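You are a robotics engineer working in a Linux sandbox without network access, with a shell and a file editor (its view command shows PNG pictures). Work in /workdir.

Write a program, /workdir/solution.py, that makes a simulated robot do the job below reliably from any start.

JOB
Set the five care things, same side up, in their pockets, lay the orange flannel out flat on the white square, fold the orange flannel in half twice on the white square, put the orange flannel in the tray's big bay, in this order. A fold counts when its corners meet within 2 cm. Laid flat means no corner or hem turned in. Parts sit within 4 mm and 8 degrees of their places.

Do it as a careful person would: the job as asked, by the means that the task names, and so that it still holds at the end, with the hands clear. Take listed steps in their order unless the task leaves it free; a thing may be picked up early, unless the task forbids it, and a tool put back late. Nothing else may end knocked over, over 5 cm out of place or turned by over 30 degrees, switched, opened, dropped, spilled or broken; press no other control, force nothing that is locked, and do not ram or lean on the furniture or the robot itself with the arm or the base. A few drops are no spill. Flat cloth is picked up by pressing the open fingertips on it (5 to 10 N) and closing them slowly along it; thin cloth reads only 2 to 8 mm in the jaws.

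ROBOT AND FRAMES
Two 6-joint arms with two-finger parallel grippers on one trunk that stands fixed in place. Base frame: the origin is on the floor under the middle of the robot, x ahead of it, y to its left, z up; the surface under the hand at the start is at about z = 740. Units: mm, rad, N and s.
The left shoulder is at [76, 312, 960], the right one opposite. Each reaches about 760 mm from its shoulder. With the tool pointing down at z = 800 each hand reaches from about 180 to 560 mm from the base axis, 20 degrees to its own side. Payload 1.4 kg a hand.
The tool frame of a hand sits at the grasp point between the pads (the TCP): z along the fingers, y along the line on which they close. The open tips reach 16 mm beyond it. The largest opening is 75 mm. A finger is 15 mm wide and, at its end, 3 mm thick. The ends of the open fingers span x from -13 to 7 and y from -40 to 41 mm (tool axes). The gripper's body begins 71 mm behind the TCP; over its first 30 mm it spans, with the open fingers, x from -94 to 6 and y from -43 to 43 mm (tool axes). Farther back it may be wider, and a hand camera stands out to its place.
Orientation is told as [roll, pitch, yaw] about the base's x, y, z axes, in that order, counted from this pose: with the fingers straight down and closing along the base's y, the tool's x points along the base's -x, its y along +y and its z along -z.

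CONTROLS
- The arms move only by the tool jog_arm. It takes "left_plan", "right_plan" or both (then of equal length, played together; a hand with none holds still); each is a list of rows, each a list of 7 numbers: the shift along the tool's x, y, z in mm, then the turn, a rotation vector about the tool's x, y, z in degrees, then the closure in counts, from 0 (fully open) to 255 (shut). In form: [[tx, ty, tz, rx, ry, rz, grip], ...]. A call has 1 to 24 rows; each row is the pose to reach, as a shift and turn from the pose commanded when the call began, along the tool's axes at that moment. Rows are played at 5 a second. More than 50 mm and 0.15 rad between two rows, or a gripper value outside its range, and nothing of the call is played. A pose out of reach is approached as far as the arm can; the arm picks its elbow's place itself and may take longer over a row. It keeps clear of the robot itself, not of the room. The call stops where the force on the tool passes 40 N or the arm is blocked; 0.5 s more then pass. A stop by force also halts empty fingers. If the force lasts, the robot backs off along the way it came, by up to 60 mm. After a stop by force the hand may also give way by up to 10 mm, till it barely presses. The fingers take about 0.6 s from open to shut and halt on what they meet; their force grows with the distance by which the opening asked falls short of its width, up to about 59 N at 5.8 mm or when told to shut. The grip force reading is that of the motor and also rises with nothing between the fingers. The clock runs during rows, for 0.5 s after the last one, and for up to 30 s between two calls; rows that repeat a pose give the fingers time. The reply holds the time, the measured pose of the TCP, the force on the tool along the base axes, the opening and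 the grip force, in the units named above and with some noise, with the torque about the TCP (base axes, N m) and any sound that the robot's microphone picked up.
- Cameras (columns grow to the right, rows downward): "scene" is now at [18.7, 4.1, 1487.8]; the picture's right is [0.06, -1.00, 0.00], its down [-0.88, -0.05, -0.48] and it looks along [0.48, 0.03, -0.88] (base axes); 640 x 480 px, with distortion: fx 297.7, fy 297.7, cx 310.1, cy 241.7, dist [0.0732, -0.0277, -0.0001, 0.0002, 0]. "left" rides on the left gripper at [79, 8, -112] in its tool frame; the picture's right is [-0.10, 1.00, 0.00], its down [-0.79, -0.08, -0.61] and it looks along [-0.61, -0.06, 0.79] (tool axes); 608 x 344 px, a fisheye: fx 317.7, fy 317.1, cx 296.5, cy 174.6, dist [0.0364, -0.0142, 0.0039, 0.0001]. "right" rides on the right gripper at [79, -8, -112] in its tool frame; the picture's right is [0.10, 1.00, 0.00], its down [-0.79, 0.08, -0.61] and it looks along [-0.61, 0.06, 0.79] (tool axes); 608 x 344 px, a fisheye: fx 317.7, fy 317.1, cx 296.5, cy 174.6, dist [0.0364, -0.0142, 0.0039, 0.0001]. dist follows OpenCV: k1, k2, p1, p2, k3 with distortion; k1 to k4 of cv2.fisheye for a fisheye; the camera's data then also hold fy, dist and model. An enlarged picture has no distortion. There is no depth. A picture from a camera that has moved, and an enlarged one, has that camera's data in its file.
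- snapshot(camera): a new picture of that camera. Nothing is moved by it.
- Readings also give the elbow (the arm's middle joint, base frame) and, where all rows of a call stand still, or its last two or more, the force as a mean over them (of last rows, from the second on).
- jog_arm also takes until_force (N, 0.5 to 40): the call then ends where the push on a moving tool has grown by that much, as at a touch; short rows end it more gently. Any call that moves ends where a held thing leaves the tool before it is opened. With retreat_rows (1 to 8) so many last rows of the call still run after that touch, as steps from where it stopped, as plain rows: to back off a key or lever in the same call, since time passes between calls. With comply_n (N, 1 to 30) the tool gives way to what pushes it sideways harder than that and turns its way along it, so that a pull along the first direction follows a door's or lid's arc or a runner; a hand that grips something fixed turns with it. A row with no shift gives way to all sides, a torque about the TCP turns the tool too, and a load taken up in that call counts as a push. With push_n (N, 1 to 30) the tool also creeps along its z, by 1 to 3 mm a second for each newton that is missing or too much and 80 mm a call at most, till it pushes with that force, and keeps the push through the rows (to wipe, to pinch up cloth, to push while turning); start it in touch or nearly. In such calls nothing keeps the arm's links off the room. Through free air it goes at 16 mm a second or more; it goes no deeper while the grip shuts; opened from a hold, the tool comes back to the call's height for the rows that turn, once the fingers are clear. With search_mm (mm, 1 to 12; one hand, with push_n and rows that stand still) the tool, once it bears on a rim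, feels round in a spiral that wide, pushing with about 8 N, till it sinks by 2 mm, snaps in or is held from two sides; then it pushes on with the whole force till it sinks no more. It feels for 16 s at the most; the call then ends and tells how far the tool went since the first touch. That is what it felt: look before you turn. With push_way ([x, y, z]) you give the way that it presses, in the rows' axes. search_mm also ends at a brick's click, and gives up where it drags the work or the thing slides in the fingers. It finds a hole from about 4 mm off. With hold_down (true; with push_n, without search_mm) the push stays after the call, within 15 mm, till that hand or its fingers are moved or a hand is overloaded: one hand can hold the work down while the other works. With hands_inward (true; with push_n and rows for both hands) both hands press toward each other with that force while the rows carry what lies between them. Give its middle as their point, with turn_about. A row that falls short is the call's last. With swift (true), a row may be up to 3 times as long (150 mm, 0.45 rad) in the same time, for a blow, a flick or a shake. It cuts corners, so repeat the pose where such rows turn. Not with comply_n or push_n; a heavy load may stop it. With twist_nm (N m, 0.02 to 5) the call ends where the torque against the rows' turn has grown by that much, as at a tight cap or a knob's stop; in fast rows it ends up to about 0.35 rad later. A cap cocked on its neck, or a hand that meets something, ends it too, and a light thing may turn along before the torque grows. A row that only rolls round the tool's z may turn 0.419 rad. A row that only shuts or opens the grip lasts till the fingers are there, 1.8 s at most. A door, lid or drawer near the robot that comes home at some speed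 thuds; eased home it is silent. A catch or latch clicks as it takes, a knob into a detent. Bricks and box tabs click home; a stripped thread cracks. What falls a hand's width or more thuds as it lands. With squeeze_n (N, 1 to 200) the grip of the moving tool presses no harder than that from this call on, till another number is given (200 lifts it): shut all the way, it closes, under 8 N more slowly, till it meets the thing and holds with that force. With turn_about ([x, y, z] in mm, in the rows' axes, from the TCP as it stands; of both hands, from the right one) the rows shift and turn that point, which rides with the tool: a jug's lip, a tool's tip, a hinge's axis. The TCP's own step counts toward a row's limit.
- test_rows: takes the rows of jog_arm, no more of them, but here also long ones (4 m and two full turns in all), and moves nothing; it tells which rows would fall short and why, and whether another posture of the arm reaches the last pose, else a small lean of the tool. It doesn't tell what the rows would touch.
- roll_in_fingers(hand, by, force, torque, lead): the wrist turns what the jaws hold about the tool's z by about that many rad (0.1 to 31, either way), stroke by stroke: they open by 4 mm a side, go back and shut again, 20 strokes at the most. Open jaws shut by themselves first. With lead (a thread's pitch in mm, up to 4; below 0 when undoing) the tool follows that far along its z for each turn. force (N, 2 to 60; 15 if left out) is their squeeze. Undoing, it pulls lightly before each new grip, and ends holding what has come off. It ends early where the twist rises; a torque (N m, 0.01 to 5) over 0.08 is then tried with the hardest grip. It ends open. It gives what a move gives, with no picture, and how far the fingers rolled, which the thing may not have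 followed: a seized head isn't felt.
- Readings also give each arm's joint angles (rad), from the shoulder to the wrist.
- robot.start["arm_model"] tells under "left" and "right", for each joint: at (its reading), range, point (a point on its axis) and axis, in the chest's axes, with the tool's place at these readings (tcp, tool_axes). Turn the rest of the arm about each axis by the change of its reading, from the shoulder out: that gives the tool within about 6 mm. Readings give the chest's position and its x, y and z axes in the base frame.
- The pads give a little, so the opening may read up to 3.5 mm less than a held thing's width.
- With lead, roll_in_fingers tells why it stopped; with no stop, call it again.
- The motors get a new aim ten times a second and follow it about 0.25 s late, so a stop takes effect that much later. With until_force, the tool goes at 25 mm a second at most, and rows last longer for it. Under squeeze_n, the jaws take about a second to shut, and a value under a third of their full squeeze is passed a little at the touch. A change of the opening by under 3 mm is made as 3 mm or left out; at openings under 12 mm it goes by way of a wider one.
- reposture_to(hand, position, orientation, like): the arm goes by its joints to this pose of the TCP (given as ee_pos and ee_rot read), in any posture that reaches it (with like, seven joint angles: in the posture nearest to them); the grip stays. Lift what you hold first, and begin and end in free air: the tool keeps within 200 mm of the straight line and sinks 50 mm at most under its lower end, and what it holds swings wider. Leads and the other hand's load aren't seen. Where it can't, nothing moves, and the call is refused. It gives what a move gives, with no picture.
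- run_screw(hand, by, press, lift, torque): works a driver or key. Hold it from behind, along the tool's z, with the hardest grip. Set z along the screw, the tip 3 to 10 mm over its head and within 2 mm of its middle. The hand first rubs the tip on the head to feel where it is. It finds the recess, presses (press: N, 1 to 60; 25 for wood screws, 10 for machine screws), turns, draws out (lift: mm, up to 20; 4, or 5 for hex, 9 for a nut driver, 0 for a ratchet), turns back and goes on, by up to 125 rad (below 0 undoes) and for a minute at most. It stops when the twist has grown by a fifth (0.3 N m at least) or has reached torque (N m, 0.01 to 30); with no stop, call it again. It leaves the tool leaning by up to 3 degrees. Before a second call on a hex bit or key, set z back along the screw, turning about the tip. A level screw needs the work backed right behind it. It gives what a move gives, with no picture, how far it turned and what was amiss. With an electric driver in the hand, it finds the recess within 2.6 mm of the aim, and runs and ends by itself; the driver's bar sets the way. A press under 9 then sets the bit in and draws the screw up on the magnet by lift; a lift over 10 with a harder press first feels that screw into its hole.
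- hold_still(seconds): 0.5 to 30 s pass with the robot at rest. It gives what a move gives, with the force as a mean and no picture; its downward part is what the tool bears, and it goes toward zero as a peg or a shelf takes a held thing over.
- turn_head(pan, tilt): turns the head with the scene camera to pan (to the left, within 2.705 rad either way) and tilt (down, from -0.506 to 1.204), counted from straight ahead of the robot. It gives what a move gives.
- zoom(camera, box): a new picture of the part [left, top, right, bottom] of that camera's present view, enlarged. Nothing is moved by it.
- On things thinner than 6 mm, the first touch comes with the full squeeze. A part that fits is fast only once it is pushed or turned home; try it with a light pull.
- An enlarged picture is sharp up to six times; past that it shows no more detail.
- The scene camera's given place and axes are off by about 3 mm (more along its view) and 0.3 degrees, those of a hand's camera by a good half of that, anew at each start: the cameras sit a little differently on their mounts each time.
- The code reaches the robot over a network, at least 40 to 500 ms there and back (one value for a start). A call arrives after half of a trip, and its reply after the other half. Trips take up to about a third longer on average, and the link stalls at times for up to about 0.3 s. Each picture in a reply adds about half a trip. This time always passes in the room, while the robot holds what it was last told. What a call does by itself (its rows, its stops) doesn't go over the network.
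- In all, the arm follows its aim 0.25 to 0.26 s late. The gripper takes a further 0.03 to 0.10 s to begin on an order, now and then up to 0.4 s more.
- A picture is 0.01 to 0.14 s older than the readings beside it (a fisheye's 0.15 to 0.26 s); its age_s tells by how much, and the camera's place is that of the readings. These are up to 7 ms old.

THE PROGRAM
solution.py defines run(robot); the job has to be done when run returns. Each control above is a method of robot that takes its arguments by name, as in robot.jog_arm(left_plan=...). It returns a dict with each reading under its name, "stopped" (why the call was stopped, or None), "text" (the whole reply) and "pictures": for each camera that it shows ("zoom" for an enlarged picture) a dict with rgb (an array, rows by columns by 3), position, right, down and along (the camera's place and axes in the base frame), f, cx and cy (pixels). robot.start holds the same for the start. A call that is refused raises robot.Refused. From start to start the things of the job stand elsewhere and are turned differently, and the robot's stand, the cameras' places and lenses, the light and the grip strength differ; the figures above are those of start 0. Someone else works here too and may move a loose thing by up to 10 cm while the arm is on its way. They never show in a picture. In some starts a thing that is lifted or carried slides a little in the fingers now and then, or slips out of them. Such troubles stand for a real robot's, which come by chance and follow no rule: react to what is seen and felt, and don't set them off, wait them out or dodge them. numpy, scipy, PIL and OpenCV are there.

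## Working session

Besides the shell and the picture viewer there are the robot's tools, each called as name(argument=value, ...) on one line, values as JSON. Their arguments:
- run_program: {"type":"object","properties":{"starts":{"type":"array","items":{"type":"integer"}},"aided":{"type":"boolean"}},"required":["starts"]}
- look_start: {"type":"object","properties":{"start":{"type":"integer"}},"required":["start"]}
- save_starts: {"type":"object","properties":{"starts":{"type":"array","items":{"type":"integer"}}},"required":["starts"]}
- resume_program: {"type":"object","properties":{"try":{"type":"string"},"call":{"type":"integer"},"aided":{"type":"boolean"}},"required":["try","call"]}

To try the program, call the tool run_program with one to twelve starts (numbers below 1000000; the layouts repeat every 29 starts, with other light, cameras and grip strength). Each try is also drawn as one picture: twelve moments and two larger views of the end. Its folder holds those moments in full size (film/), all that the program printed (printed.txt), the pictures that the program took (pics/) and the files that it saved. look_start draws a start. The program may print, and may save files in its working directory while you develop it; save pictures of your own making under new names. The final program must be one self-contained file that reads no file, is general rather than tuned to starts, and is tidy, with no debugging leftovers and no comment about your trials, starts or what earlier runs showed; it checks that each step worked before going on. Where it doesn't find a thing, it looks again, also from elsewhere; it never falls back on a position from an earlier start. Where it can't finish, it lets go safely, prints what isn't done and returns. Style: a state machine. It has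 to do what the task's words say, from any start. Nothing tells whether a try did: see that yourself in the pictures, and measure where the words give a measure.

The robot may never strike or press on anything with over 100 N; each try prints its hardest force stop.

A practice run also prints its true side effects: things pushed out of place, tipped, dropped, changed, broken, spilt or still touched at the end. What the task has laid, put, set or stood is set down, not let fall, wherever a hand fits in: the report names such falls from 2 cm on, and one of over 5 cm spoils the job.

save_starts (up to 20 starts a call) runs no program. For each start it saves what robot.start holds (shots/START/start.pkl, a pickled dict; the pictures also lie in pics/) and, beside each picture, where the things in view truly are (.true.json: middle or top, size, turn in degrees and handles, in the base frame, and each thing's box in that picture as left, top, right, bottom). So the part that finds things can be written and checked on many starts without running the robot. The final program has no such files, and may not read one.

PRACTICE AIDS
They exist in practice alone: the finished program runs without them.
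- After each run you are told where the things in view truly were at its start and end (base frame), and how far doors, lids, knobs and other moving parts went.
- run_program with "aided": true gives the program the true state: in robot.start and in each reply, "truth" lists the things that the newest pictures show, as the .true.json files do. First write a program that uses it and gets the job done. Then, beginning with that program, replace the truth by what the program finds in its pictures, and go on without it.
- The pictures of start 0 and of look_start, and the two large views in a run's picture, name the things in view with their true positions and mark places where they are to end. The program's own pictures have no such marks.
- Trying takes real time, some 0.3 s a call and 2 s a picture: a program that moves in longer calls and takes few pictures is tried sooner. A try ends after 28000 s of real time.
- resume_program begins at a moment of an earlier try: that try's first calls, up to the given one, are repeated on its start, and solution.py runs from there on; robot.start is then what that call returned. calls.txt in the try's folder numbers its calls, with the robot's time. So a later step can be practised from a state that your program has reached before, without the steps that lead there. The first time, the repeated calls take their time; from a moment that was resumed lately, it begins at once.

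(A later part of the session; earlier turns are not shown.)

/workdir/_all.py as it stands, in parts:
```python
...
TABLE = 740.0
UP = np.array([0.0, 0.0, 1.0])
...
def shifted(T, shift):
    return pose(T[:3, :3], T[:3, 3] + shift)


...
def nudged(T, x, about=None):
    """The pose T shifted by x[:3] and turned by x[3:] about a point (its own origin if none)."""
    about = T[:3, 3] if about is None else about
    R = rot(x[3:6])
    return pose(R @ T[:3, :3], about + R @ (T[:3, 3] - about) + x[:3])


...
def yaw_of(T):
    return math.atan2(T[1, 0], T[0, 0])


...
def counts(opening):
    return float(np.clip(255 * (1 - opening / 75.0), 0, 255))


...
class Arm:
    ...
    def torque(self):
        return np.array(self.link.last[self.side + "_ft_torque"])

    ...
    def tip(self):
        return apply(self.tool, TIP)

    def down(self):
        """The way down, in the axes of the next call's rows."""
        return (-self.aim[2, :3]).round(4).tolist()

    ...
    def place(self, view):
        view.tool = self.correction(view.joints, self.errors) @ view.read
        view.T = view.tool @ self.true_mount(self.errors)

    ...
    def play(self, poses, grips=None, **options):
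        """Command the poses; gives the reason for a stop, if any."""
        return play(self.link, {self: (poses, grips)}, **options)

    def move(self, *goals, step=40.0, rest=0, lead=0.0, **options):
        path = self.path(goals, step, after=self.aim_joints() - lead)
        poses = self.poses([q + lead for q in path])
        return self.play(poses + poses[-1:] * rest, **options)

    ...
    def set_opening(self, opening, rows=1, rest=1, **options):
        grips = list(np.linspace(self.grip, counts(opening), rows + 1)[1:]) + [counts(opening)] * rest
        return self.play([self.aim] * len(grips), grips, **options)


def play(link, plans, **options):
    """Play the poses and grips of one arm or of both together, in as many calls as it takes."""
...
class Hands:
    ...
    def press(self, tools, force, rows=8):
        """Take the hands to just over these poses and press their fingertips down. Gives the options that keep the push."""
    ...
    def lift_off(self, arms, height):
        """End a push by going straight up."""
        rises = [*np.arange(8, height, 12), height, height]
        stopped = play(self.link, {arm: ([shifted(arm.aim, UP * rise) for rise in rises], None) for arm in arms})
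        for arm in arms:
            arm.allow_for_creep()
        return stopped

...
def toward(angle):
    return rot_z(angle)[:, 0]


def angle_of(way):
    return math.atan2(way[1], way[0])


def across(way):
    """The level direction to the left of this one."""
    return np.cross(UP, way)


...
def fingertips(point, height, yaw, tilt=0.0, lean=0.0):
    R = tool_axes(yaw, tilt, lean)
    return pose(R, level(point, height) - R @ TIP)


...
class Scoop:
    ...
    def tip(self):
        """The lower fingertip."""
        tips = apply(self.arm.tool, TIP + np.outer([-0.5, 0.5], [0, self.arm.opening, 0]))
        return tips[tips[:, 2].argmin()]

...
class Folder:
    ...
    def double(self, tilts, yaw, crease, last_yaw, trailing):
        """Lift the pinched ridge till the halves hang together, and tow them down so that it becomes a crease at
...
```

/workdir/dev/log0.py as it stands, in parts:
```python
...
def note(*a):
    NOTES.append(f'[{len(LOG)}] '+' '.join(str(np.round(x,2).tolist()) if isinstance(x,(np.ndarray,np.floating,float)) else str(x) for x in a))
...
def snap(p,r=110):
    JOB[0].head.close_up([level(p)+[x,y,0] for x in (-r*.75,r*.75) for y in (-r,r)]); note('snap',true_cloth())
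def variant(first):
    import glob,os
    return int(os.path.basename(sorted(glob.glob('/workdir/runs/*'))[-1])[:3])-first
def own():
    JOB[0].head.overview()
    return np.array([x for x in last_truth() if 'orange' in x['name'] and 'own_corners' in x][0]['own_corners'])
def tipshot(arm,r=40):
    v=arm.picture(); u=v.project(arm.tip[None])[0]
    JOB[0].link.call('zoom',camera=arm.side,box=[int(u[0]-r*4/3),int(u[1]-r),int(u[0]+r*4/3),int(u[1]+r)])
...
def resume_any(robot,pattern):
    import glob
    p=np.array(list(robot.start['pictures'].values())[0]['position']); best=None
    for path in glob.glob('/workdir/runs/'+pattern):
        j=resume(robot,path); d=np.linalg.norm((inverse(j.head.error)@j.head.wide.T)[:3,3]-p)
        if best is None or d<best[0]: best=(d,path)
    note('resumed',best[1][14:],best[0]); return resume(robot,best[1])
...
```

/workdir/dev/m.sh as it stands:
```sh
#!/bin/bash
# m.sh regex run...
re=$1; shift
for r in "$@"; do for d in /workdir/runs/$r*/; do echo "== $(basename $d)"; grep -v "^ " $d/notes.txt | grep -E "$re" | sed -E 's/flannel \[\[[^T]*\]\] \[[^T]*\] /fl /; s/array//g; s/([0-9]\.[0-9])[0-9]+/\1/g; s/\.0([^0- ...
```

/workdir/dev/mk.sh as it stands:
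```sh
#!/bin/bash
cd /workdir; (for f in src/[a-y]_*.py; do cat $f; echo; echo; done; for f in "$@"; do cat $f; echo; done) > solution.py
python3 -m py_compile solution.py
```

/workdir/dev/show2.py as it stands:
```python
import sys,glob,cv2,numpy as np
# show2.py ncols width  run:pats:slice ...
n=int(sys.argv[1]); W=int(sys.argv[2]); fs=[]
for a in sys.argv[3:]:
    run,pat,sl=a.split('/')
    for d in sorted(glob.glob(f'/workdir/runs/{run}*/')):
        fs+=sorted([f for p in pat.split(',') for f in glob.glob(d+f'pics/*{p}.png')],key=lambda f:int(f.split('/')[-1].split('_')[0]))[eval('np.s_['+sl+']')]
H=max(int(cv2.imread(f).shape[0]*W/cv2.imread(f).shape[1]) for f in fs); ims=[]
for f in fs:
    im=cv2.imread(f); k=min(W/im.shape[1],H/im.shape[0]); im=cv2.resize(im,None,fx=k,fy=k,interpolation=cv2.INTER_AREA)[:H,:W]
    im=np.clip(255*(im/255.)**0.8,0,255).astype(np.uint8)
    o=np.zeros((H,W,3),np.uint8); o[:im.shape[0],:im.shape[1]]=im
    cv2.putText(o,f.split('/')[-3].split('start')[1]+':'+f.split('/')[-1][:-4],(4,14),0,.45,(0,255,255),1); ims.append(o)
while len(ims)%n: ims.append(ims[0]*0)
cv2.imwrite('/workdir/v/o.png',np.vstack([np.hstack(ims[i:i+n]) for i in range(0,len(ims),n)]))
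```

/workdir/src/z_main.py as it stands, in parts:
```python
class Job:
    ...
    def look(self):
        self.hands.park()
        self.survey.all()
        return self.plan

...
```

run_program(starts=[15,4,13,6], aided=true)

```text
start 15: the program ran to its end; ended at 1017 s after 452 calls; force stops 0; side effects: flannel is still touched; picture: runs/108_start15/film.png
truly, at the start (base frame, mm): wooden care tray middle [622.0, -261.0, 751.0], turned 1.0 degrees; small wax tin middle [664.0, 293.0, 753.0], turned 147.0 degrees; crepe eraser middle [370.0, -285.0, 754.0], turned 175.0 degrees; small wax tin middle [589.0, -452.0, 753.0], turned -141.0 degrees; cream jar middle [394.0, 445.0, 764.0], turned 52.0 degrees; welt brush middle [529.0, 436.0, 758.0], turned -124.0 degrees; orange flannel middle [541.0, 135.0, 749.0], its own corners [[448.0, 49.0, 741.0], [583.0, -20.0, 743.0], [638.0, 222.0, 741.0], [496.0, 286.0, 741.0]], 57% lying open; white square top [397.0, 130.0, 740.0], turned -90.0 degrees; tray's big bay top [556.0, -262.0, 745.0], turned 1.0 degrees
truly, at the end (base frame, mm): wooden care tray middle [603.0, -263.0, 751.0], turned -1.0 degrees; small wax tin middle [666.0, -331.0, 762.0], turned 28.0 degrees; crepe eraser middle [735.0, -195.0, 763.0], turned 179.0 degrees; small wax tin middle [668.0, -195.0, 762.0], turned -113.0 degrees; cream jar middle [669.0, -264.0, 773.0], turned -67.0 degrees; welt brush middle [734.0, -303.0, 767.0], turned -1.0 degrees; orange flannel middle [323.0, 117.0, 748.0], its own corners [[276.0, 46.0, 741.0], [269.0, 45.0, 743.0], [264.0, 58.0, 763.0], [352.0, 80.0, 754.0]], 27% lying open; white square top [397.0, 130.0, 740.0], turned -90.0 degrees
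EXC

start 4: the program ran to its end; ended at 610 s after 301 calls; force stops 0; side effects: flannel is still touched; picture: runs/108_start4/film.png
truly, at the start (base frame, mm): wooden care tray middle [354.0, -139.0, 751.0], turned 3.0 degrees; small wax tin middle [333.0, 392.0, 753.0], turned 168.0 degrees; crepe eraser middle [528.0, -440.0, 754.0], turned -10.0 degrees; small wax tin middle [594.0, -219.0, 753.0], turned 47.0 degrees; cream jar middle [470.0, 468.0, 764.0], turned 61.0 degrees; welt brush middle [637.0, 397.0, 758.0], turned 140.0 degrees; orange flannel middle [491.0, 135.0, 749.0], its own corners [[398.0, 49.0, 741.0], [533.0, -20.0, 743.0], [588.0, 222.0, 741.0], [446.0, 286.0, 741.0]], 57% lying open; white square top [347.0, 130.0, 740.0], turned -90.0 degrees; tray's big bay top [288.0, -142.0, 745.0], turned 3.0 degrees
truly, at the end (base frame, mm): wooden care tray middle [354.0, -139.0, 751.0], turned 3.0 degrees; small wax tin middle [417.0, -68.0, 762.0], turned 102.0 degrees; crepe eraser middle [482.0, -64.0, 763.0], turned 2.0 degrees; small wax tin middle [424.0, -204.0, 762.0], turned 53.0 degrees; cream jar middle [421.0, -135.0, 773.0], turned -49.0 degrees; welt brush middle [490.0, -170.0, 767.0], turned 3.0 degrees; orange flannel middle [394.0, 167.0, 744.0], its own corners [[271.0, 88.0, 741.0], [278.0, 91.0, 744.0], [518.0, 137.0, 751.0], [500.0, 135.0, 750.0]], 47% lying open; white square top [347.0, 130.0, 740.0], turned -90.0 degrees; tray's big bay top [288.0, -142.0, 745.0], turned 3.0 degrees
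EXC

start 13: the program ran to its end; ended at 861 s after 382 calls; force stops 0; side effects: flannel is still touched; picture: runs/108_start13/film.png
truly, at the start (base frame, mm): wooden care tray middle [493.0, -165.0, 751.0], turned -156.0 degrees; small wax tin middle [672.0, 387.0, 753.0], turned 102.0 degrees; crepe eraser middle [744.0, -374.0, 754.0], turned 64.0 degrees; small wax tin middle [438.0, -421.0, 753.0], turned -173.0 degrees; cream jar middle [372.0, 411.0, 764.0], turned 15.0 degrees; welt brush middle [428.0, 522.0, 758.0], turned -73.0 degrees; orange flannel middle [541.0, 185.0, 749.0], its own corners [[448.0, 99.0, 741.0], [583.0, 30.0, 743.0], [638.0, 272.0, 741.0], [496.0, 336.0, 741.0]], 57% lying open; white square top [397.0, 180.0, 740.0], turned -90.0 degrees; tray's big bay top [554.0, -138.0, 745.0], turned -156.0 degrees
truly, at the end (base frame, mm): wooden care tray middle [494.0, -163.0, 751.0], turned -156.0 degrees; small wax tin middle [403.0, -125.0, 762.0], turned 37.0 degrees; crepe eraser middle [401.0, -278.0, 763.0], turned 24.0 degrees; small wax tin middle [461.0, -254.0, 762.0], turned -149.0 degrees; cream jar middle [434.0, -190.0, 773.0], turned -88.0 degrees; welt brush middle [358.0, -185.0, 767.0], turned -156.0 degrees; orange flannel middle [313.0, 163.0, 753.0], its own corners [[264.0, 89.0, 741.0], [300.0, 78.0, 741.0], [351.0, 127.0, 764.0], [361.0, 230.0, 756.0]], 25% lying open; white square top [397.0, 180.0, 740.0], turned -90.0 degrees; tray's big bay top [554.0, -136.0, 745.0], turned -156.0 degrees
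EXC

start 6: the program ran to its end; ended at 584 s after 267 calls; force stops 0; side effects: flannel is still touched; picture: runs/108_start6/film.png
truly, at the start (base frame, mm): wooden care tray middle [347.0, -151.0, 751.0], turned 83.0 degrees; small wax tin middle [298.0, 447.0, 753.0], turned -70.0 degrees; crepe eraser middle [304.0, -412.0, 754.0], turned 3.0 degrees; small wax tin middle [663.0, -275.0, 753.0], turned 16.0 degrees; cream jar middle [620.0, 274.0, 764.0], turned -89.0 degrees; welt brush middle [548.0, 495.0, 758.0], turned -154.0 degrees; orange flannel middle [491.0, 185.0, 749.0], its own corners [[398.0, 99.0, 741.0], [533.0, 30.0, 743.0], [588.0, 272.0, 741.0], [446.0, 336.0, 741.0]], 57% lying open; white square top [347.0, 180.0, 740.0], turned -90.0 degrees; tray's big bay top [339.0, -217.0, 745.0], turned 83.0 degrees
truly, at the end (base frame, mm): wooden care tray middle [347.0, -151.0, 751.0], turned 83.0 degrees; small wax tin middle [286.0, -78.0, 762.0], turned -161.0 degrees; crepe eraser middle [294.0, -11.0, 763.0], turned 83.0 degrees; small wax tin middle [423.0, -93.0, 762.0], turned 43.0 degrees; cream jar middle [355.0, -87.0, 773.0], turned -138.0 degrees; welt brush middle [399.0, -24.0, 767.0], turned -97.0 degrees; orange flannel middle [311.0, 201.0, 749.0], its own corners [[258.0, 139.0, 741.0], [261.0, 134.0, 743.0], [244.0, 153.0, 752.0], [244.0, 172.0, 752.0]], 25% lying open; white square top [347.0, 180.0, 740.0], turned -90.0 degrees
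EXC
```

```bash
cd /workdir; for s in 15 4 13 6; do echo == $s; sed -n '/checkpoint things/,$p' runs/108_start$s/notes.txt | grep -v "^ " | grep -vE "pressed|drawn|corners|spread|pinched|hang" | sed -E 's/flannel \[\[[^T]*\]\] \[[^T]*\] /fl /; s/array//g; s/([0-9]\.[0-9])[0-9]+/\1/g; s/\.0([^0-9])/\1/g; s/, +/,/g; s/ None//' | cut -c1-150; done
```

```text
== 15
[344] checkpoint things 344
[346] fl 176 TRUE [[448,49],[583,-20],[638,223],[497,284]]
[359] fl 251 TRUE [[261,8],[515,-29],[546,224],[297,264]]
[371] fl 251 TRUE [[257,2],[514,-5],[512,252],[258,255]]
[371] checkpoint flat 371
[385] uneven -1 2.0
[386] uneven 11.2 2.4
[399] fl 177 TRUE1 gaps [0,-9] [18,-7] at [[441,4,741],[415,260,741]]
[399] checkpoint f1 399
[399] swing left 0 [378,129.9,740]
[399] swing right 0 [378,129.9,740]
[413] fl 178 TRUE1 gaps [0,-3] [-6,-17] at [[269,50,742],[519,100,741]]
[413] checkpoint turned 413
[416] sight left [0.3,0,1] [-0.7,0,-0.3] 0.7 594
[420] level 0 -0.4 [0.2,3.8,14.5] [1.6,-1.4,-3]
[421] level -0 0.3 [-4.7,2.4,12.7] [2.5,-0.7,-3.2]
[426] opening 7 10.1 [-0.5,0.5,1,1.5,3.5,5.5,8,9,8.5,9,9.5,10.5,10.5,5.5,2.5,0.5,-0.5,-1,-1.5]
[429] slid 3.7 -0.4 -0.1 [-1.4,-5.7,5.1]
[433] clamped 3.7
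[440] slid -5.5 -2.1 -0.7 [1.3,4.7,2]
[441] clamped 2
[442] flap False 40 -30.0
[443] flap False 27.4 24.0
[444] tips [[-200,-36],[-203,-38],[42,-32],[46,-20]]
[445] snap TRUE1 gaps [-2,-2] [-3,-12] at [[278,47,741],[520,98,741]]
[445] page right 0 0 0
[445] page right 0 0.2 0
[445] page left 0 0 0
[445] page left 0.1 0.7 0
[447] snap TRUE1 gaps [-1,-2] [-29,-5] at [[276,47,742],[425,91,791]]
[450] held TRUE2 max 86 rel [-2,-2] [-9,19] [72,39] at [276,47,742] [-0.7,2.9,14.5] [1,-1.3,4.7]
[451] snap TRUE2 max 86 rel [-2,-2] [-9,19] [72,39] at [276,47,742]
[452] Traceback (most recent call last):
<run_path>.Trouble: the right hand does not reach [310.  49. 769.]

== 4
[212] checkpoint things 212
[214] fl 183 TRUE [[398,49],[533,-20],[588,222],[446,286]]
[227] fl 250 TRUE [[246,15],[503,-6],[516,248],[263,270]]
[227] checkpoint flat 227
[244] uneven 0.5 2.0
[245] uneven -14.8 2.4
[259] fl 176 TRUE1 gaps [-3,4] [-13,3] at [[442,4,741],[439,260,741]]
[259] checkpoint f1 259
[259] swing left 0 [378,162.2,740]
[259] swing right 0.2 [378,162.2,740]
[273] fl 177 TRUE1 gaps [5,4] [3,13] at [[260,92,741],[518,120,741]]
[273] checkpoint turned 273
[276] sight left [2.3,-0.3,1.7] [-0.6,0,-0.3] 0.6 574
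[280] level 0 -0.4 [0.4,3.1,13.4] [-0.1,-0.5,-4.7]
[281] level -0 0.2 [-4.8,1.5,11.7] [0.5,-0.2,-5]
[286] opening -7 9.2 [-14,-14,2,2.5,3.5,5.5,8,10,9.5,6,3,1.5,1,0.5,0.5,0,0,-0.5,-1]
[289] slid 3.4 -4.4 -2.9 [-3,-10,5]
[293] clamped 1.7
[300] slid -6.7 -1.3 -1.2 [2,4.2,1.8]
[301] clamped 0
[301] Traceback (most recent call last):
<run_path>.Trouble: the flannel's edge is not between the fingers

== 13
[221] checkpoint things 221
[223] fl 182 TRUE [[448,99],[583,30],[638,272],[496,336]]
[236] fl 245 TRUE [[326,74],[577,56],[567,311],[313,308]]
[249] fl 251 TRUE [[263,39],[518,10],[542,264],[293,297]]
[261] fl 252 TRUE [[260,38],[515,8],[541,262],[291,296]]
[273] fl 252 TRUE [[259,38],[513,7],[540,261],[291,296]]
[285] fl 252 TRUE [[258,38],[513,7],[540,261],[291,296]]
[297] fl 252 TRUE [[258,39],[513,7],[540,261],[291,296]]
[297] checkpoint flat 297
[312] uneven -14.9 2.3
[325] fl 172 TRUE1 gaps [20,23] [-20,18] at [[421,20,741],[438,280,741]]
[325] checkpoint f1 325
[325] swing left 0 [378,156.5,740]
[325] swing right 0.1 [378,156.5,740]
[339] fl 177 TRUE1 gaps [23,-14] [17,21] at [[248,97,741],[504,105,741]]
[339] checkpoint turned 339
[342] sight left [0.8,-1.7,3.1] [-0,-0.1,0.3] 0.7 413
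[346] level 0 -0.5 [0,3.8,15.8] [1,-2.2,-5.4]
[347] level -0 0.2 [-4.5,1.8,13.2] [2.6,-1.8,-5.2]
[352] opening 12 3.9 [-1,-0.5,0,0,0.5,1,1,2,2.5,2.5,3,4,4,4,3.5,3,3,3,3.5]
[356] opening 10 3.5 [-0.5,-0.5,0,0.5,0.5,1,1,1.5,2,2.5,3,3.5,3.5,3.5,3,3,3,3.5,3.5]
[359] slid 4.6 -9.9 2.3 [-3.5,-16.4,5]
[363] clamped 1.7
[370] slid -6.1 -1.3 -3 [0.1,2.4,0.6]
[371] clamped 2.3
[372] flap False 47.9 -27.7
[373] flap False 30.6 21.2
[374] tips [[-199,-14],[-167,-37],[75,-8],[38,-24]]
[375] snap TRUE1 gaps [34,-19] [35,20] at [[260,94,741],[496,109,741]]
[375] page right 0.1 0 0
[375] page right 0 0.2 0
[375] page left 0.1 0 0
[375] page left 0.2 0.8 0.1
[377] snap TRUE1 gaps [35,-14] [2,-79] at [[260,91,741],[433,220,759]]
[380] held TRUE1 gaps [37,-10] [-8,-88] at [[264,89,741],[356,230,758]] [0.1,3.5,17.5] [-3.1,-4.2,6.9]
[381] snap TRUE1 gaps [37,-10] [-8,-88] at [[264,89,741],[356,230,758]]
[382] Traceback (most recent call last):
<run_path>.Trouble: the left hand does not reach [279. 227. 768.]

== 6
[162] checkpoint things 162
[164] fl 182 TRUE [[398,99],[533,30],[588,272],[446,336]]
[177] fl 249 TRUE [[248,45],[505,38],[498,295],[246,295]]
[177] stretch [0,2] 8.2 0.5
[189] fl 251 TRUE [[248,42],[504,38],[501,297],[247,296]]
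[189] checkpoint flat 189
[201] uneven -3.1 2.0
[215] fl 175 TRUE1 gaps [7,2] [1,3] at [[424,25,741],[438,283,741]]
[215] checkpoint f1 215
[215] swing left 0 [377.3,200.7,740]
[215] swing right 0.3 [377.3,200.7,740]
[229] fl 180 TRUE1 gaps [3,-6] [2,-1] at [[248,146,741],[507,154,741]]
[229] checkpoint turned 229
[232] sight left [-0,-2.6,1.1] [0.3,0.1,0.1] 0.7 309
[236] level 0 -0.4 [0.4,3.9,15.5] [-0.9,-0.5,0.7]
[237] level -0 0.3 [-4.4,2.3,12.7] [0.6,-0.8,0.6]
[242] opening -4 11.4 [-14,-14,3.5,4,4.5,6,8,10.5,13,10.5,7,5,4,3,1.5,1,0.5,0,-1]
[245] slid 3.6 -4.8 -5.3 [-1.9,-10.8,4.7]
[249] clamped 3.1
[255] slid -0 -1 -3.2 [2,5.2,1.9]
[256] clamped 2.4
[257] flap False 24.7 -22.0
[258] flap False 29.7 22.5
[259] tips [[-224,-15],[-220,-22],[36,-10],[29,-7]]
[260] snap TRUE1 gaps [4,-7] [7,-3] at [[259,142,741],[511,164,747]]
[260] page right 0 0 0
[260] page right 0.1 0.1 0.1
[260] page left 0 0.2 0.1
[260] page left 0.3 1 0.2
[262] snap TRUE1 gaps [4,-7] [-3,-9] at [[259,142,741],[380,171,868]]
[265] held TRUE2 max 36 rel [3,-5] [-13,10] [-13,23] at [259,142,741] [3,4.4,16.5] [-2,-4.4,11.9]
[266] snap TRUE2 max 36 rel [3,-5] [-13,10] [-13,23] at [259,142,741]
[267] Traceback (most recent call last):
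<run_path>.Trouble: the left hand does not reach [283. 274. 774.]
```

```bash
cd /workdir && python3 dev/show2.py 7 260 108_start15/zoom/-7: 108_start6/zoom/-7: 108_start13/zoom/-7: 108_start4/zoom/-4:
```

```text
(no output)
```

View /workdir/v/o.png

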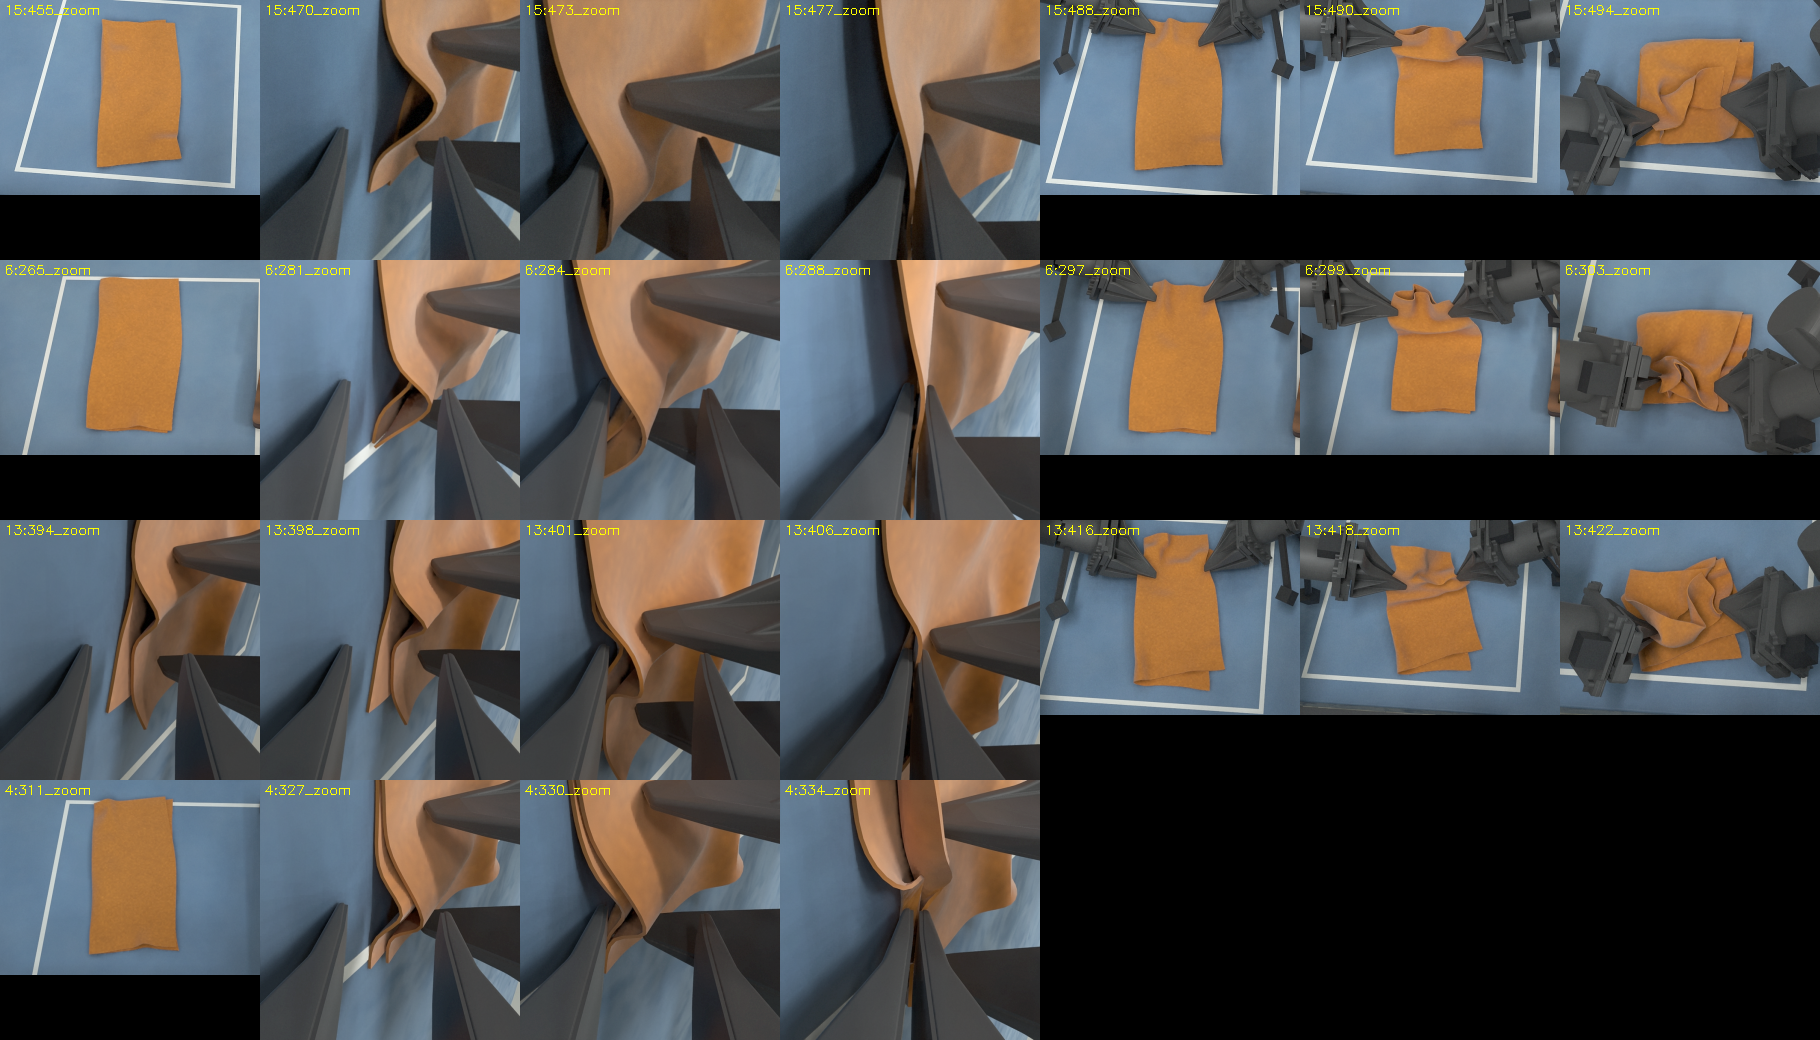

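```bash
cd /workdir && cp src/l_folder.py dev/page_folder.py; grep -n "def " dev/pinch2_folder.py; sed -n '/def fold_again/,$p' dev/pinch2_folder.py | head -70; grep -l "hang" runs/0[5-7]*/notes.txt | tr '\n' ' ' | sed 's/runs.//g; s/.notes.txt//g'
```

```text
1:def fingertips(point, height, yaw, tilt=0.0, lean=0.0):
6:def scoop(point, height, heading, dip, opening=3.0):
12:def hands_apart(one, other):
25:    def __init__(self, hands, head):
34:    def look(self):
42:    def clear(self, arm, tool, opening):
47:    def stroke(self, arm, start, end, other=None):
60:    def strokes(self, starts, ends):
66:    def on_its_place(self, flannel):
69:    def draw_to_place(self, flannel):
82:    def stretch(self, flannel):
95:    def check_hold(self, *arms):
100:    def pinch(self, tools):
117:    def holding(self, arm, point, height, yaw, tilt, lean=0.0):
123:    def carry(self, stations, step, rest):
129:    def double(self, tilts, yaw, crease, last_yaw, trailing):
136:        def station(point, height, share, lean):
149:    def side_corners(self, arm, near, far):
158:    def fold_once(self, flannel):
167:        def tools(height):
180:    def strip_ends(self, flannel, corners):
188:    def fold_again(self, flannel, gape=70, off=-18, side=0):
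    def fold_again(self, flannel, gape=70, off=-18, side=0):
        """Lift the doubled flannel by its middle and lay it down doubled again."""
        arm, corners = self.left, flannel.corners
        yaw = angle_of(corners[2:].sum(0) - corners[:2].sum(0)) - math.pi / 2
        arm.grip = counts(gape)
        self.hands.travel({arm: fingertips(corners.mean(0), 110, yaw)}, 4)
        corners = self.strip_ends(Flannel(arm.picture(), 2.0), corners)
        yaw = angle_of(corners[2:].sum(0) - corners[:2].sum(0)) - math.pi / 2
        before = own()  #D
        self.pinch({arm: fingertips(corners.mean(0) + toward(yaw) * off + across(toward(yaw)) * side, 0, yaw)})
        note('gather', ((own() - before) @ across(toward(yaw)) * [1, 1, -1, -1]).round())  #D
        self.double({arm: (0.0, 0.0)}, yaw, self.crease - self.place[:3, 1] * 15, yaw_of(self.place) - math.pi / 2, self.place[:3, 0])
062_start13 062_start14 062_start15 062_start16 062_start4 063_start14 064_start14 065_start14 068_start14 072_start14 074_start13 074_start14 074_start15 074_start16 074_start4 074_start6 
```

```bash
cd /workdir && cat > dev/c2.py <<'E'
@guarded
def run(robot):
    j=resume_any(robot,'108_*/ck_f1.pkl'); f=j.folder; H=j.hands; arm=H.left
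    force,gape=[(14,60),(14,60),(25,60),(25,60)][variant(109)]
    fl=f.look(); c=fl.corners; yaw=angle_of(c[2:].sum(0)-c[:2].sum(0))-math.pi/2; way=toward(yaw)
    arm.grip=counts(gape); T=fingertips(fl.middle,0,yaw)
    H.press({arm:T},force,14)
    for _ in range(3):
        roll = np.clip(arm.torque @ way / 20, -0.04, 0.04)
        t=arm.torque@way; arm.play([nudged(arm.aim, [0, 0, 0, *(way * roll)], arm.tip)] * 3); note('level',t,roll,arm.torque@way,arm.force)
    b=own()
    for g in (45,30,20,12,0):
        arm.set_opening(g,4,2,squeeze_n=200)
        note('g',arm.opening,((own()-b)@across(way)*[1,1,-1,-1]).round(),arm.torque@way,arm.force[2],H.link.last['stopped']); 
        if g in (30,12,0): tipshot(arm,70)
    H.lift_off([arm],25); note('up',arm.opening,((own()-b)@across(way)*[1,1,-1,-1]).round()); snap(fl.middle,130)
E
dev/mk.sh dev/log0.py src/z_main.py dev/c2.py
```

```text
(no output)
```

resume_program(try="108_start4", call=259, aided=true)

```text
start 4: the program ran to its end; ended at 544 s after 27 calls; force stops 0; side effects: flannel is still touched; picture: runs/109_start4/film.png
truly, at the start (base frame, mm): wooden care tray middle [354.0, -139.0, 751.0], turned 3.0 degrees; small wax tin middle [333.0, 392.0, 753.0], turned 168.0 degrees; crepe eraser middle [528.0, -440.0, 754.0], turned -10.0 degrees; small wax tin middle [594.0, -219.0, 753.0], turned 47.0 degrees; cream jar middle [470.0, 468.0, 764.0], turned 61.0 degrees; welt brush middle [637.0, 397.0, 758.0], turned 140.0 degrees; orange flannel middle [491.0, 135.0, 749.0], its own corners [[398.0, 49.0, 741.0], [533.0, -20.0, 743.0], [588.0, 222.0, 741.0], [446.0, 286.0, 741.0]], 57% lying open; white square top [347.0, 130.0, 740.0], turned -90.0 degrees; tray's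 big bay top [288.0, -142.0, 745.0], turned 3.0 degrees
truly, at the end (base frame, mm): wooden care tray middle [354.0, -139.0, 751.0], turned 3.0 degrees; small wax tin middle [417.0, -68.0, 762.0], turned 102.0 degrees; crepe eraser middle [482.0, -64.0, 763.0], turned 2.0 degrees; small wax tin middle [424.0, -204.0, 762.0], turned 53.0 degrees; cream jar middle [421.0, -135.0, 773.0], turned -49.0 degrees; welt brush middle [490.0, -170.0, 767.0], turned 3.0 degrees; orange flannel middle [378.0, 134.0, 749.0], its own corners [[440.0, 20.0, 741.0], [436.0, 36.0, 743.0], [427.0, 235.0, 743.0], [440.0, 234.0, 741.0]], 42% lying open; white square top [347.0, 130.0, 740.0], turned -90.0 degrees; tray's big bay top [288.0, -142.0, 745.0], turned 3.0 degrees
```

resume_program(try="108_start6", call=215, aided=true)

```text
start 6: the program ran to its end; ended at 507 s after 27 calls; force stops 0; side effects: flannel is still touched; picture: runs/110_start6/film.png
truly, at the start (base frame, mm): wooden care tray middle [347.0, -151.0, 751.0], turned 83.0 degrees; small wax tin middle [298.0, 447.0, 753.0], turned -70.0 degrees; crepe eraser middle [304.0, -412.0, 754.0], turned 3.0 degrees; small wax tin middle [663.0, -275.0, 753.0], turned 16.0 degrees; cream jar middle [620.0, 274.0, 764.0], turned -89.0 degrees; welt brush middle [548.0, 495.0, 758.0], turned -154.0 degrees; orange flannel middle [491.0, 185.0, 749.0], its own corners [[398.0, 99.0, 741.0], [533.0, 30.0, 743.0], [588.0, 272.0, 741.0], [446.0, 336.0, 741.0]], 57% lying open; white square top [347.0, 180.0, 740.0], turned -90.0 degrees; tray's big bay top [339.0, -217.0, 745.0], turned 83.0 degrees
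truly, at the end (base frame, mm): wooden care tray middle [347.0, -151.0, 751.0], turned 83.0 degrees; small wax tin middle [286.0, -78.0, 762.0], turned -161.0 degrees; crepe eraser middle [294.0, -11.0, 763.0], turned 83.0 degrees; small wax tin middle [423.0, -93.0, 762.0], turned 43.0 degrees; cream jar middle [355.0, -87.0, 773.0], turned -138.0 degrees; welt brush middle [399.0, -24.0, 767.0], turned -97.0 degrees; orange flannel middle [379.0, 162.0, 752.0], its own corners [[427.0, 48.0, 741.0], [437.0, 61.0, 743.0], [448.0, 252.0, 741.0], [439.0, 260.0, 741.0]], 40% lying open; white square top [347.0, 180.0, 740.0], turned -90.0 degrees; tray's big bay top [339.0, -217.0, 745.0], turned 83.0 degrees
```

resume_program(try="108_start4", call=259, aided=true)

```text
start 4: the program ran to its end; ended at 547 s after 27 calls; force stops 0; side effects: flannel is still touched; picture: runs/111_start4/film.png
truly, at the start (base frame, mm): wooden care tray middle [354.0, -139.0, 751.0], turned 3.0 degrees; small wax tin middle [333.0, 392.0, 753.0], turned 168.0 degrees; crepe eraser middle [528.0, -440.0, 754.0], turned -10.0 degrees; small wax tin middle [594.0, -219.0, 753.0], turned 47.0 degrees; cream jar middle [470.0, 468.0, 764.0], turned 61.0 degrees; welt brush middle [637.0, 397.0, 758.0], turned 140.0 degrees; orange flannel middle [491.0, 135.0, 749.0], its own corners [[398.0, 49.0, 741.0], [533.0, -20.0, 743.0], [588.0, 222.0, 741.0], [446.0, 286.0, 741.0]], 57% lying open; white square top [347.0, 130.0, 740.0], turned -90.0 degrees; tray's big bay top [288.0, -142.0, 745.0], turned 3.0 degrees
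truly, at the end (base frame, mm): wooden care tray middle [354.0, -139.0, 751.0], turned 3.0 degrees; small wax tin middle [417.0, -68.0, 762.0], turned 102.0 degrees; crepe eraser middle [482.0, -64.0, 763.0], turned 2.0 degrees; small wax tin middle [424.0, -204.0, 762.0], turned 53.0 degrees; cream jar middle [421.0, -135.0, 773.0], turned -49.0 degrees; welt brush middle [490.0, -170.0, 767.0], turned 3.0 degrees; orange flannel middle [377.0, 137.0, 749.0], its own corners [[439.0, 23.0, 741.0], [436.0, 38.0, 744.0], [431.0, 237.0, 743.0], [443.0, 237.0, 741.0]], 44% lying open; white square top [347.0, 130.0, 740.0], turned -90.0 degrees; tray's big bay top [288.0, -142.0, 745.0], turned 3.0 degrees
```

resume_program(try="108_start6", call=215, aided=true)

```text
start 6: the program ran to its end; ended at 502 s after 27 calls; force stops 0; side effects: flannel is still touched; picture: runs/112_start6/film.png
truly, at the start (base frame, mm): wooden care tray middle [347.0, -151.0, 751.0], turned 83.0 degrees; small wax tin middle [298.0, 447.0, 753.0], turned -70.0 degrees; crepe eraser middle [304.0, -412.0, 754.0], turned 3.0 degrees; small wax tin middle [663.0, -275.0, 753.0], turned 16.0 degrees; cream jar middle [620.0, 274.0, 764.0], turned -89.0 degrees; welt brush middle [548.0, 495.0, 758.0], turned -154.0 degrees; orange flannel middle [491.0, 185.0, 749.0], its own corners [[398.0, 99.0, 741.0], [533.0, 30.0, 743.0], [588.0, 272.0, 741.0], [446.0, 336.0, 741.0]], 57% lying open; white square top [347.0, 180.0, 740.0], turned -90.0 degrees; tray's big bay top [339.0, -217.0, 745.0], turned 83.0 degrees
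truly, at the end (base frame, mm): wooden care tray middle [347.0, -151.0, 751.0], turned 83.0 degrees; small wax tin middle [286.0, -78.0, 762.0], turned -161.0 degrees; crepe eraser middle [294.0, -11.0, 763.0], turned 83.0 degrees; small wax tin middle [423.0, -93.0, 762.0], turned 43.0 degrees; cream jar middle [355.0, -87.0, 773.0], turned -138.0 degrees; welt brush middle [399.0, -24.0, 767.0], turned -97.0 degrees; orange flannel middle [377.0, 163.0, 751.0], its own corners [[426.0, 49.0, 741.0], [436.0, 62.0, 743.0], [445.0, 254.0, 741.0], [439.0, 260.0, 741.0]], 41% lying open; white square top [347.0, 180.0, 740.0], turned -90.0 degrees; tray's big bay top [339.0, -217.0, 745.0], turned 83.0 degrees
```

```bash
cd /workdir; dev/m.sh 'level|\] g |up|Tr' 109 110 111 112; python3 dev/show2.py 4 300 109_start4/zoom/-4: 110_start6/zoom/-4: 111_start4/zoom/-4: 112_start6/zoom/-4:
```

```text
== 109_start4
[5] level 0.3 0 0.1 [-1.3,-0.2,11.1]
[6] level 0.1 0 -0 [-1,0.6,11.4]
[7] level -0 -0 -0 [-1.2,0.9,11.4]
[10] g 44.2 [6,7,7,8] -0 11.2
[12] g 28.6 [13,15,16,16] -0 12.1
[16] g 19 [17,19,19,19] -0 12.6 stopped in row 5 (left hand): the held thing left the tool; the commanded pose is now the measured one
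[18] g 13.3 [17,22,20,19] -0 3.5
[22] g 3.1 [16,26,22,20] -0 3.6
[26] up 3.1 [16,28,28,26]
== 110_start6
[5] level 0.1 0 -0 [-0.8,1,12.5]
[6] level -0 -0 0 [2.1,0.2,15]
[7] level 0 0 0 [-0.3,0.9,12.4]
[10] g 43.2 [7,7,10,10] -0 12.6
[12] g 30.6 [15,15,18,17] 0 14.2
[16] g 18.4 [19,20,22,20] -0 13.9 stopped in row 5 (left hand): the held thing left the tool; the commanded pose is now the measured one
[18] g 12.2 [20,23,22,20] 0 3.7
[22] g 4.1 [21,31,26,21] 0 6.1
[26] up 3.7 [23,34,34,23]
== 111_start4
[5] level 0.6 0 -0.2 [0.7,1.4,24.3]
[6] level -0.2 -0 -0.1 [0.4,0.4,24.8]
[7] level -0.1 -0 0.2 [2,-0.8,24]
[10] g 51.7 [3,5,2,3] 0 23.9 stopped in row 2 (left hand): the held thing left the tool; the commanded pose is now the measured one
[12] g 29.2 [15,17,13,14] 0 7
[16] g 18.4 [19,22,17,16] -0 6.4
[18] g 13.3 [19,25,18,16] -0 6.3
[22] g 6.8 [19,28,19,17] -0 5.9
[26] up 6.1 [19,30,26,23]
== 112_start6
[5] level 0 0 0 [2,-0,24.9]
[6] level 0 0 0 [1.7,0.7,25.2]
[7] level 0 0 -0 [1.6,1.2,25.5]
[10] g 43.2 [7,8,9,9] 0 25.2 stopped in row 5 (left hand): the held thing left the tool; the commanded pose is now the measured one
[12] g 28.2 [16,17,18,18] -0 8.9
[16] g 18 [19,22,23,21] 0 6.6
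[18] g 12.9 [20,24,24,22] -0 5.7
[22] g 4.1 [22,30,26,23] 0 8
[26] up 3.7 [24,35,32,23]
```

View /workdir/v/o.png

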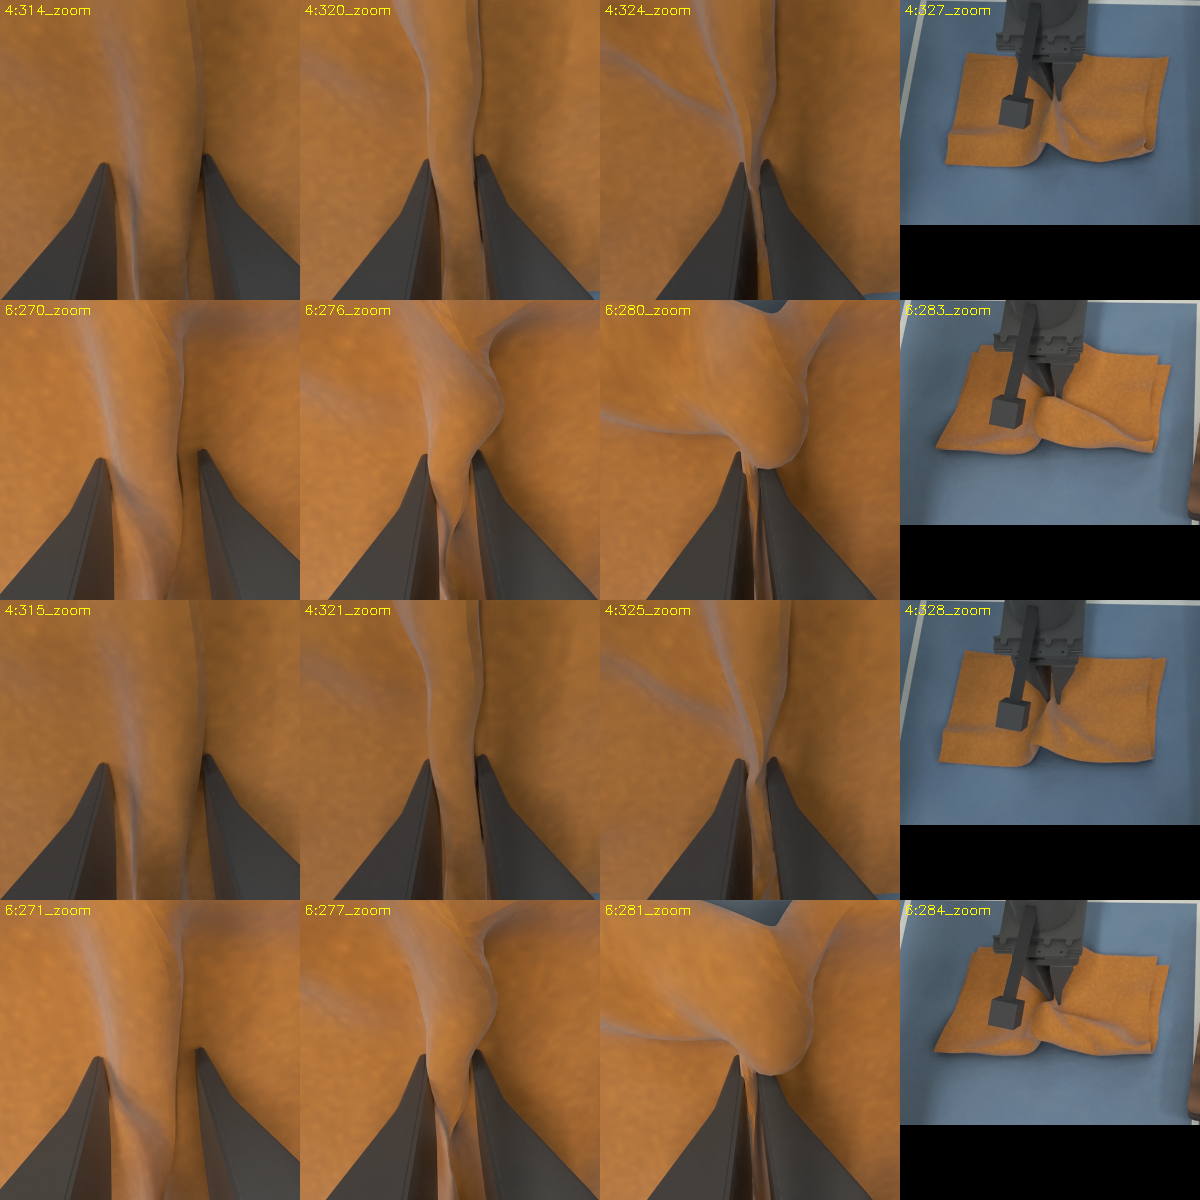

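```bash
cd /workdir && cat > dev/c2.py <<'E'
def gather(self,arm,T,way,force,stop):
    H=self.hands
    H.press({arm:T},force,14); self.floor[arm]=arm.tip[2]-TABLE
    for _ in range(2):
        roll = np.clip(arm.torque @ way / 16, -0.04, 0.04)
        arm.play([nudged(arm.aim, [0, 0, 0, *(way * roll)], arm.tip)] * 3); note('level',roll,arm.torque@way,arm.force)
    b=own()
    for _ in range(4):
        n=1+int((arm.opening-stop)/3.8); g=[*np.linspace(counts(arm.opening),counts(stop),n+1)[1:],counts(stop)]
        stopped=arm.play([arm.aim]*len(g),g,squeeze_n=200)
        if not stopped or arm.opening<stop+3: break
        arm.play([arm.aim] * 4, [counts(arm.opening)] * 4, push_n=force, push_way=arm.down())
    return b
@guarded
def run(robot):
    j=resume_any(robot,'095_*/ck_f1.pkl'); f=j.folder; H=j.hands; arm=H.left
    gape,stop,lift=[(75,22,5),(75,22,5),(75,22,5)][variant(113)]
    fl=f.look(); c=fl.corners; yaw=angle_of(c[2:].sum(0)-c[:2].sum(0))-math.pi/2; way=toward(yaw)
    arm.grip=counts(gape); T=fingertips(fl.middle,0,yaw)
    b=gather(f,arm,T,way,12,stop)
    d=lambda n:note(n,arm.opening,((own()-b)@across(way)*[1,1,-1,-1]).round(),arm.tip[2]-TABLE-f.floor[arm],arm.force[2],H.link.last['stopped'])
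    d('g'); tipshot(arm,70)
    arm.grip=counts(arm.opening); arm.move(shifted(arm.tool,UP*(lift+1)),step=4,rest=2); d('eased'); tipshot(arm,70)
    for _ in range(3):
        if not arm.set_opening(0,5,3,squeeze_n=200): break
    d('shut'); tipshot(arm,70)
    H.lift_off([arm],25); d('up'); snap(fl.middle,130)
    f.double({arm: (0.0, 0.0)}, yaw, f.crease - f.place[:3, 1] * 15, yaw_of(f.place) - math.pi / 2, f.place[:3, 0]); f.look()
E
dev/mk.sh dev/log0.py src/z_main.py dev/c2.py
```

```text
(no output)
```

resume_program(try="095_start4", call=79, aided=true)

```text
start 4: the program ran to its end; ended at 219 s after 34 calls; force stops 0; side effects: none; picture: runs/113_start4/film.png
truly, at the start (base frame, mm): wooden care tray middle [354.0, -139.0, 751.0], turned 3.0 degrees; small wax tin middle [333.0, 392.0, 753.0], turned 168.0 degrees; crepe eraser middle [528.0, -440.0, 754.0], turned -10.0 degrees; small wax tin middle [594.0, -219.0, 753.0], turned 47.0 degrees; cream jar middle [470.0, 468.0, 764.0], turned 61.0 degrees; welt brush middle [637.0, 397.0, 758.0], turned 140.0 degrees; orange flannel middle [491.0, 135.0, 749.0], its own corners [[398.0, 49.0, 741.0], [533.0, -20.0, 743.0], [588.0, 222.0, 741.0], [446.0, 286.0, 741.0]], 57% lying open; white square top [347.0, 130.0, 740.0], turned -90.0 degrees; tray's big bay top [288.0, -142.0, 745.0], turned 3.0 degrees
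truly, at the end (base frame, mm): wooden care tray middle [354.0, -139.0, 751.0], turned 3.0 degrees; small wax tin middle [333.0, 392.0, 753.0], turned 168.0 degrees; crepe eraser middle [528.0, -440.0, 754.0], turned -10.0 degrees; small wax tin middle [594.0, -219.0, 753.0], turned 47.0 degrees; cream jar middle [470.0, 468.0, 764.0], turned 61.0 degrees; welt brush middle [637.0, 397.0, 758.0], turned 140.0 degrees; orange flannel middle [371.0, 118.0, 745.0], its own corners [[446.0, 60.0, 741.0], [419.0, 50.0, 741.0], [426.0, 69.0, 746.0], [442.0, 66.0, 743.0]], 30% lying open; white square top [347.0, 130.0, 740.0], turned -90.0 degrees; tray's big bay top [288.0, -142.0, 745.0], turned 3.0 degrees
```

resume_program(try="095_start15", call=81, aided=true)

```text
start 15: the program ran to its end; ended at 254 s after 36 calls; force stops 0; side effects: none; picture: runs/114_start15/film.png
truly, at the start (base frame, mm): wooden care tray middle [622.0, -261.0, 751.0], turned 1.0 degrees; small wax tin middle [664.0, 293.0, 753.0], turned 147.0 degrees; crepe eraser middle [370.0, -285.0, 754.0], turned 175.0 degrees; small wax tin middle [589.0, -452.0, 753.0], turned -141.0 degrees; cream jar middle [394.0, 445.0, 764.0], turned 52.0 degrees; welt brush middle [529.0, 436.0, 758.0], turned -124.0 degrees; orange flannel middle [541.0, 135.0, 749.0], its own corners [[448.0, 49.0, 741.0], [583.0, -20.0, 743.0], [638.0, 222.0, 741.0], [496.0, 286.0, 741.0]], 57% lying open; white square top [397.0, 130.0, 740.0], turned -90.0 degrees; tray's big bay top [556.0, -262.0, 745.0], turned 1.0 degrees
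truly, at the end (base frame, mm): wooden care tray middle [622.0, -261.0, 751.0], turned 1.0 degrees; small wax tin middle [664.0, 293.0, 753.0], turned 147.0 degrees; crepe eraser middle [370.0, -285.0, 754.0], turned 175.0 degrees; small wax tin middle [589.0, -452.0, 753.0], turned -141.0 degrees; cream jar middle [394.0, 445.0, 764.0], turned 52.0 degrees; welt brush middle [529.0, 436.0, 758.0], turned -124.0 degrees; orange flannel middle [373.0, 114.0, 745.0], its own corners [[451.0, 59.0, 741.0], [415.0, 47.0, 741.0], [420.0, 52.0, 745.0], [444.0, 55.0, 742.0]], 29% lying open; white square top [397.0, 130.0, 740.0], turned -90.0 degrees; tray's big bay top [556.0, -262.0, 745.0], turned 1.0 degrees
```

```bash
cd /workdir; dev/m.sh 'level|\] g |up|Tr|eased|shut|hang|TRUE' 113 114; python3 dev/show2.py 5 280 113_start4/zoom/-5: 114_start15/zoom/-5:
```

```text
== 113_start4
[2] fl 176 TRUE1 gaps [-1,3] [-11,4] at [[441,7,741],[438,262,741]]
[5] level 0 -0.1 [-0.8,1.1,10.2]
[6] level -0 -0.1 [1.8,-0.5,13.7]
[9] g 21.1 [19,24,27,19] -0.3 13
[13] eased 20.7 [19,25,27,19] 1 4.1
[17] shut 3.4 [19,26,35,19] 1.1 3.3
[21] up 3.4 [20,32,38,22] 21.8 -1.8
[22] snap TRUE1 gaps [1,15] [-10,-12] at [[440,27,741],[437,240,741]]
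[24] hang [-118,-95,-94,-113] 3.4
[34] fl 132 TRUE2 max 29 rel [-27,-10] [-20,9] [-4,6] at [446,60,741]
== 114_start15
[2] fl 174 TRUE1 gaps [0,11] [-11,5] at [[441,-8,741],[430,254,741]]
[5] level 0 -0.1 [-1.4,1.7,8.4]
[6] level -0 -0.1 [-1,1.7,8.6]
[11] g 21.1 [20,26,26,21] 0.8 15.1 stopped in row 3 (left hand): the held thing left the tool; the commanded pose is now the measured one
[15] eased 20.7 [19,25,26,21] 2.9 -0.9
[19] shut 2.7 [15,26,41,20] 3.7 -0.1
[23] up 2.7 [22,33,46,25] 28 -1.6
[24] snap TRUE1 gaps [1,22] [-4,-16] at [[443,14,741],[432,229,741]]
[26] hang [-117,-85,-86,-110] 2.7
[36] fl 132 TRUE2 max 38 rel [-36,-12] [-31,-7] [-7,-4] at [451,59,741]
```

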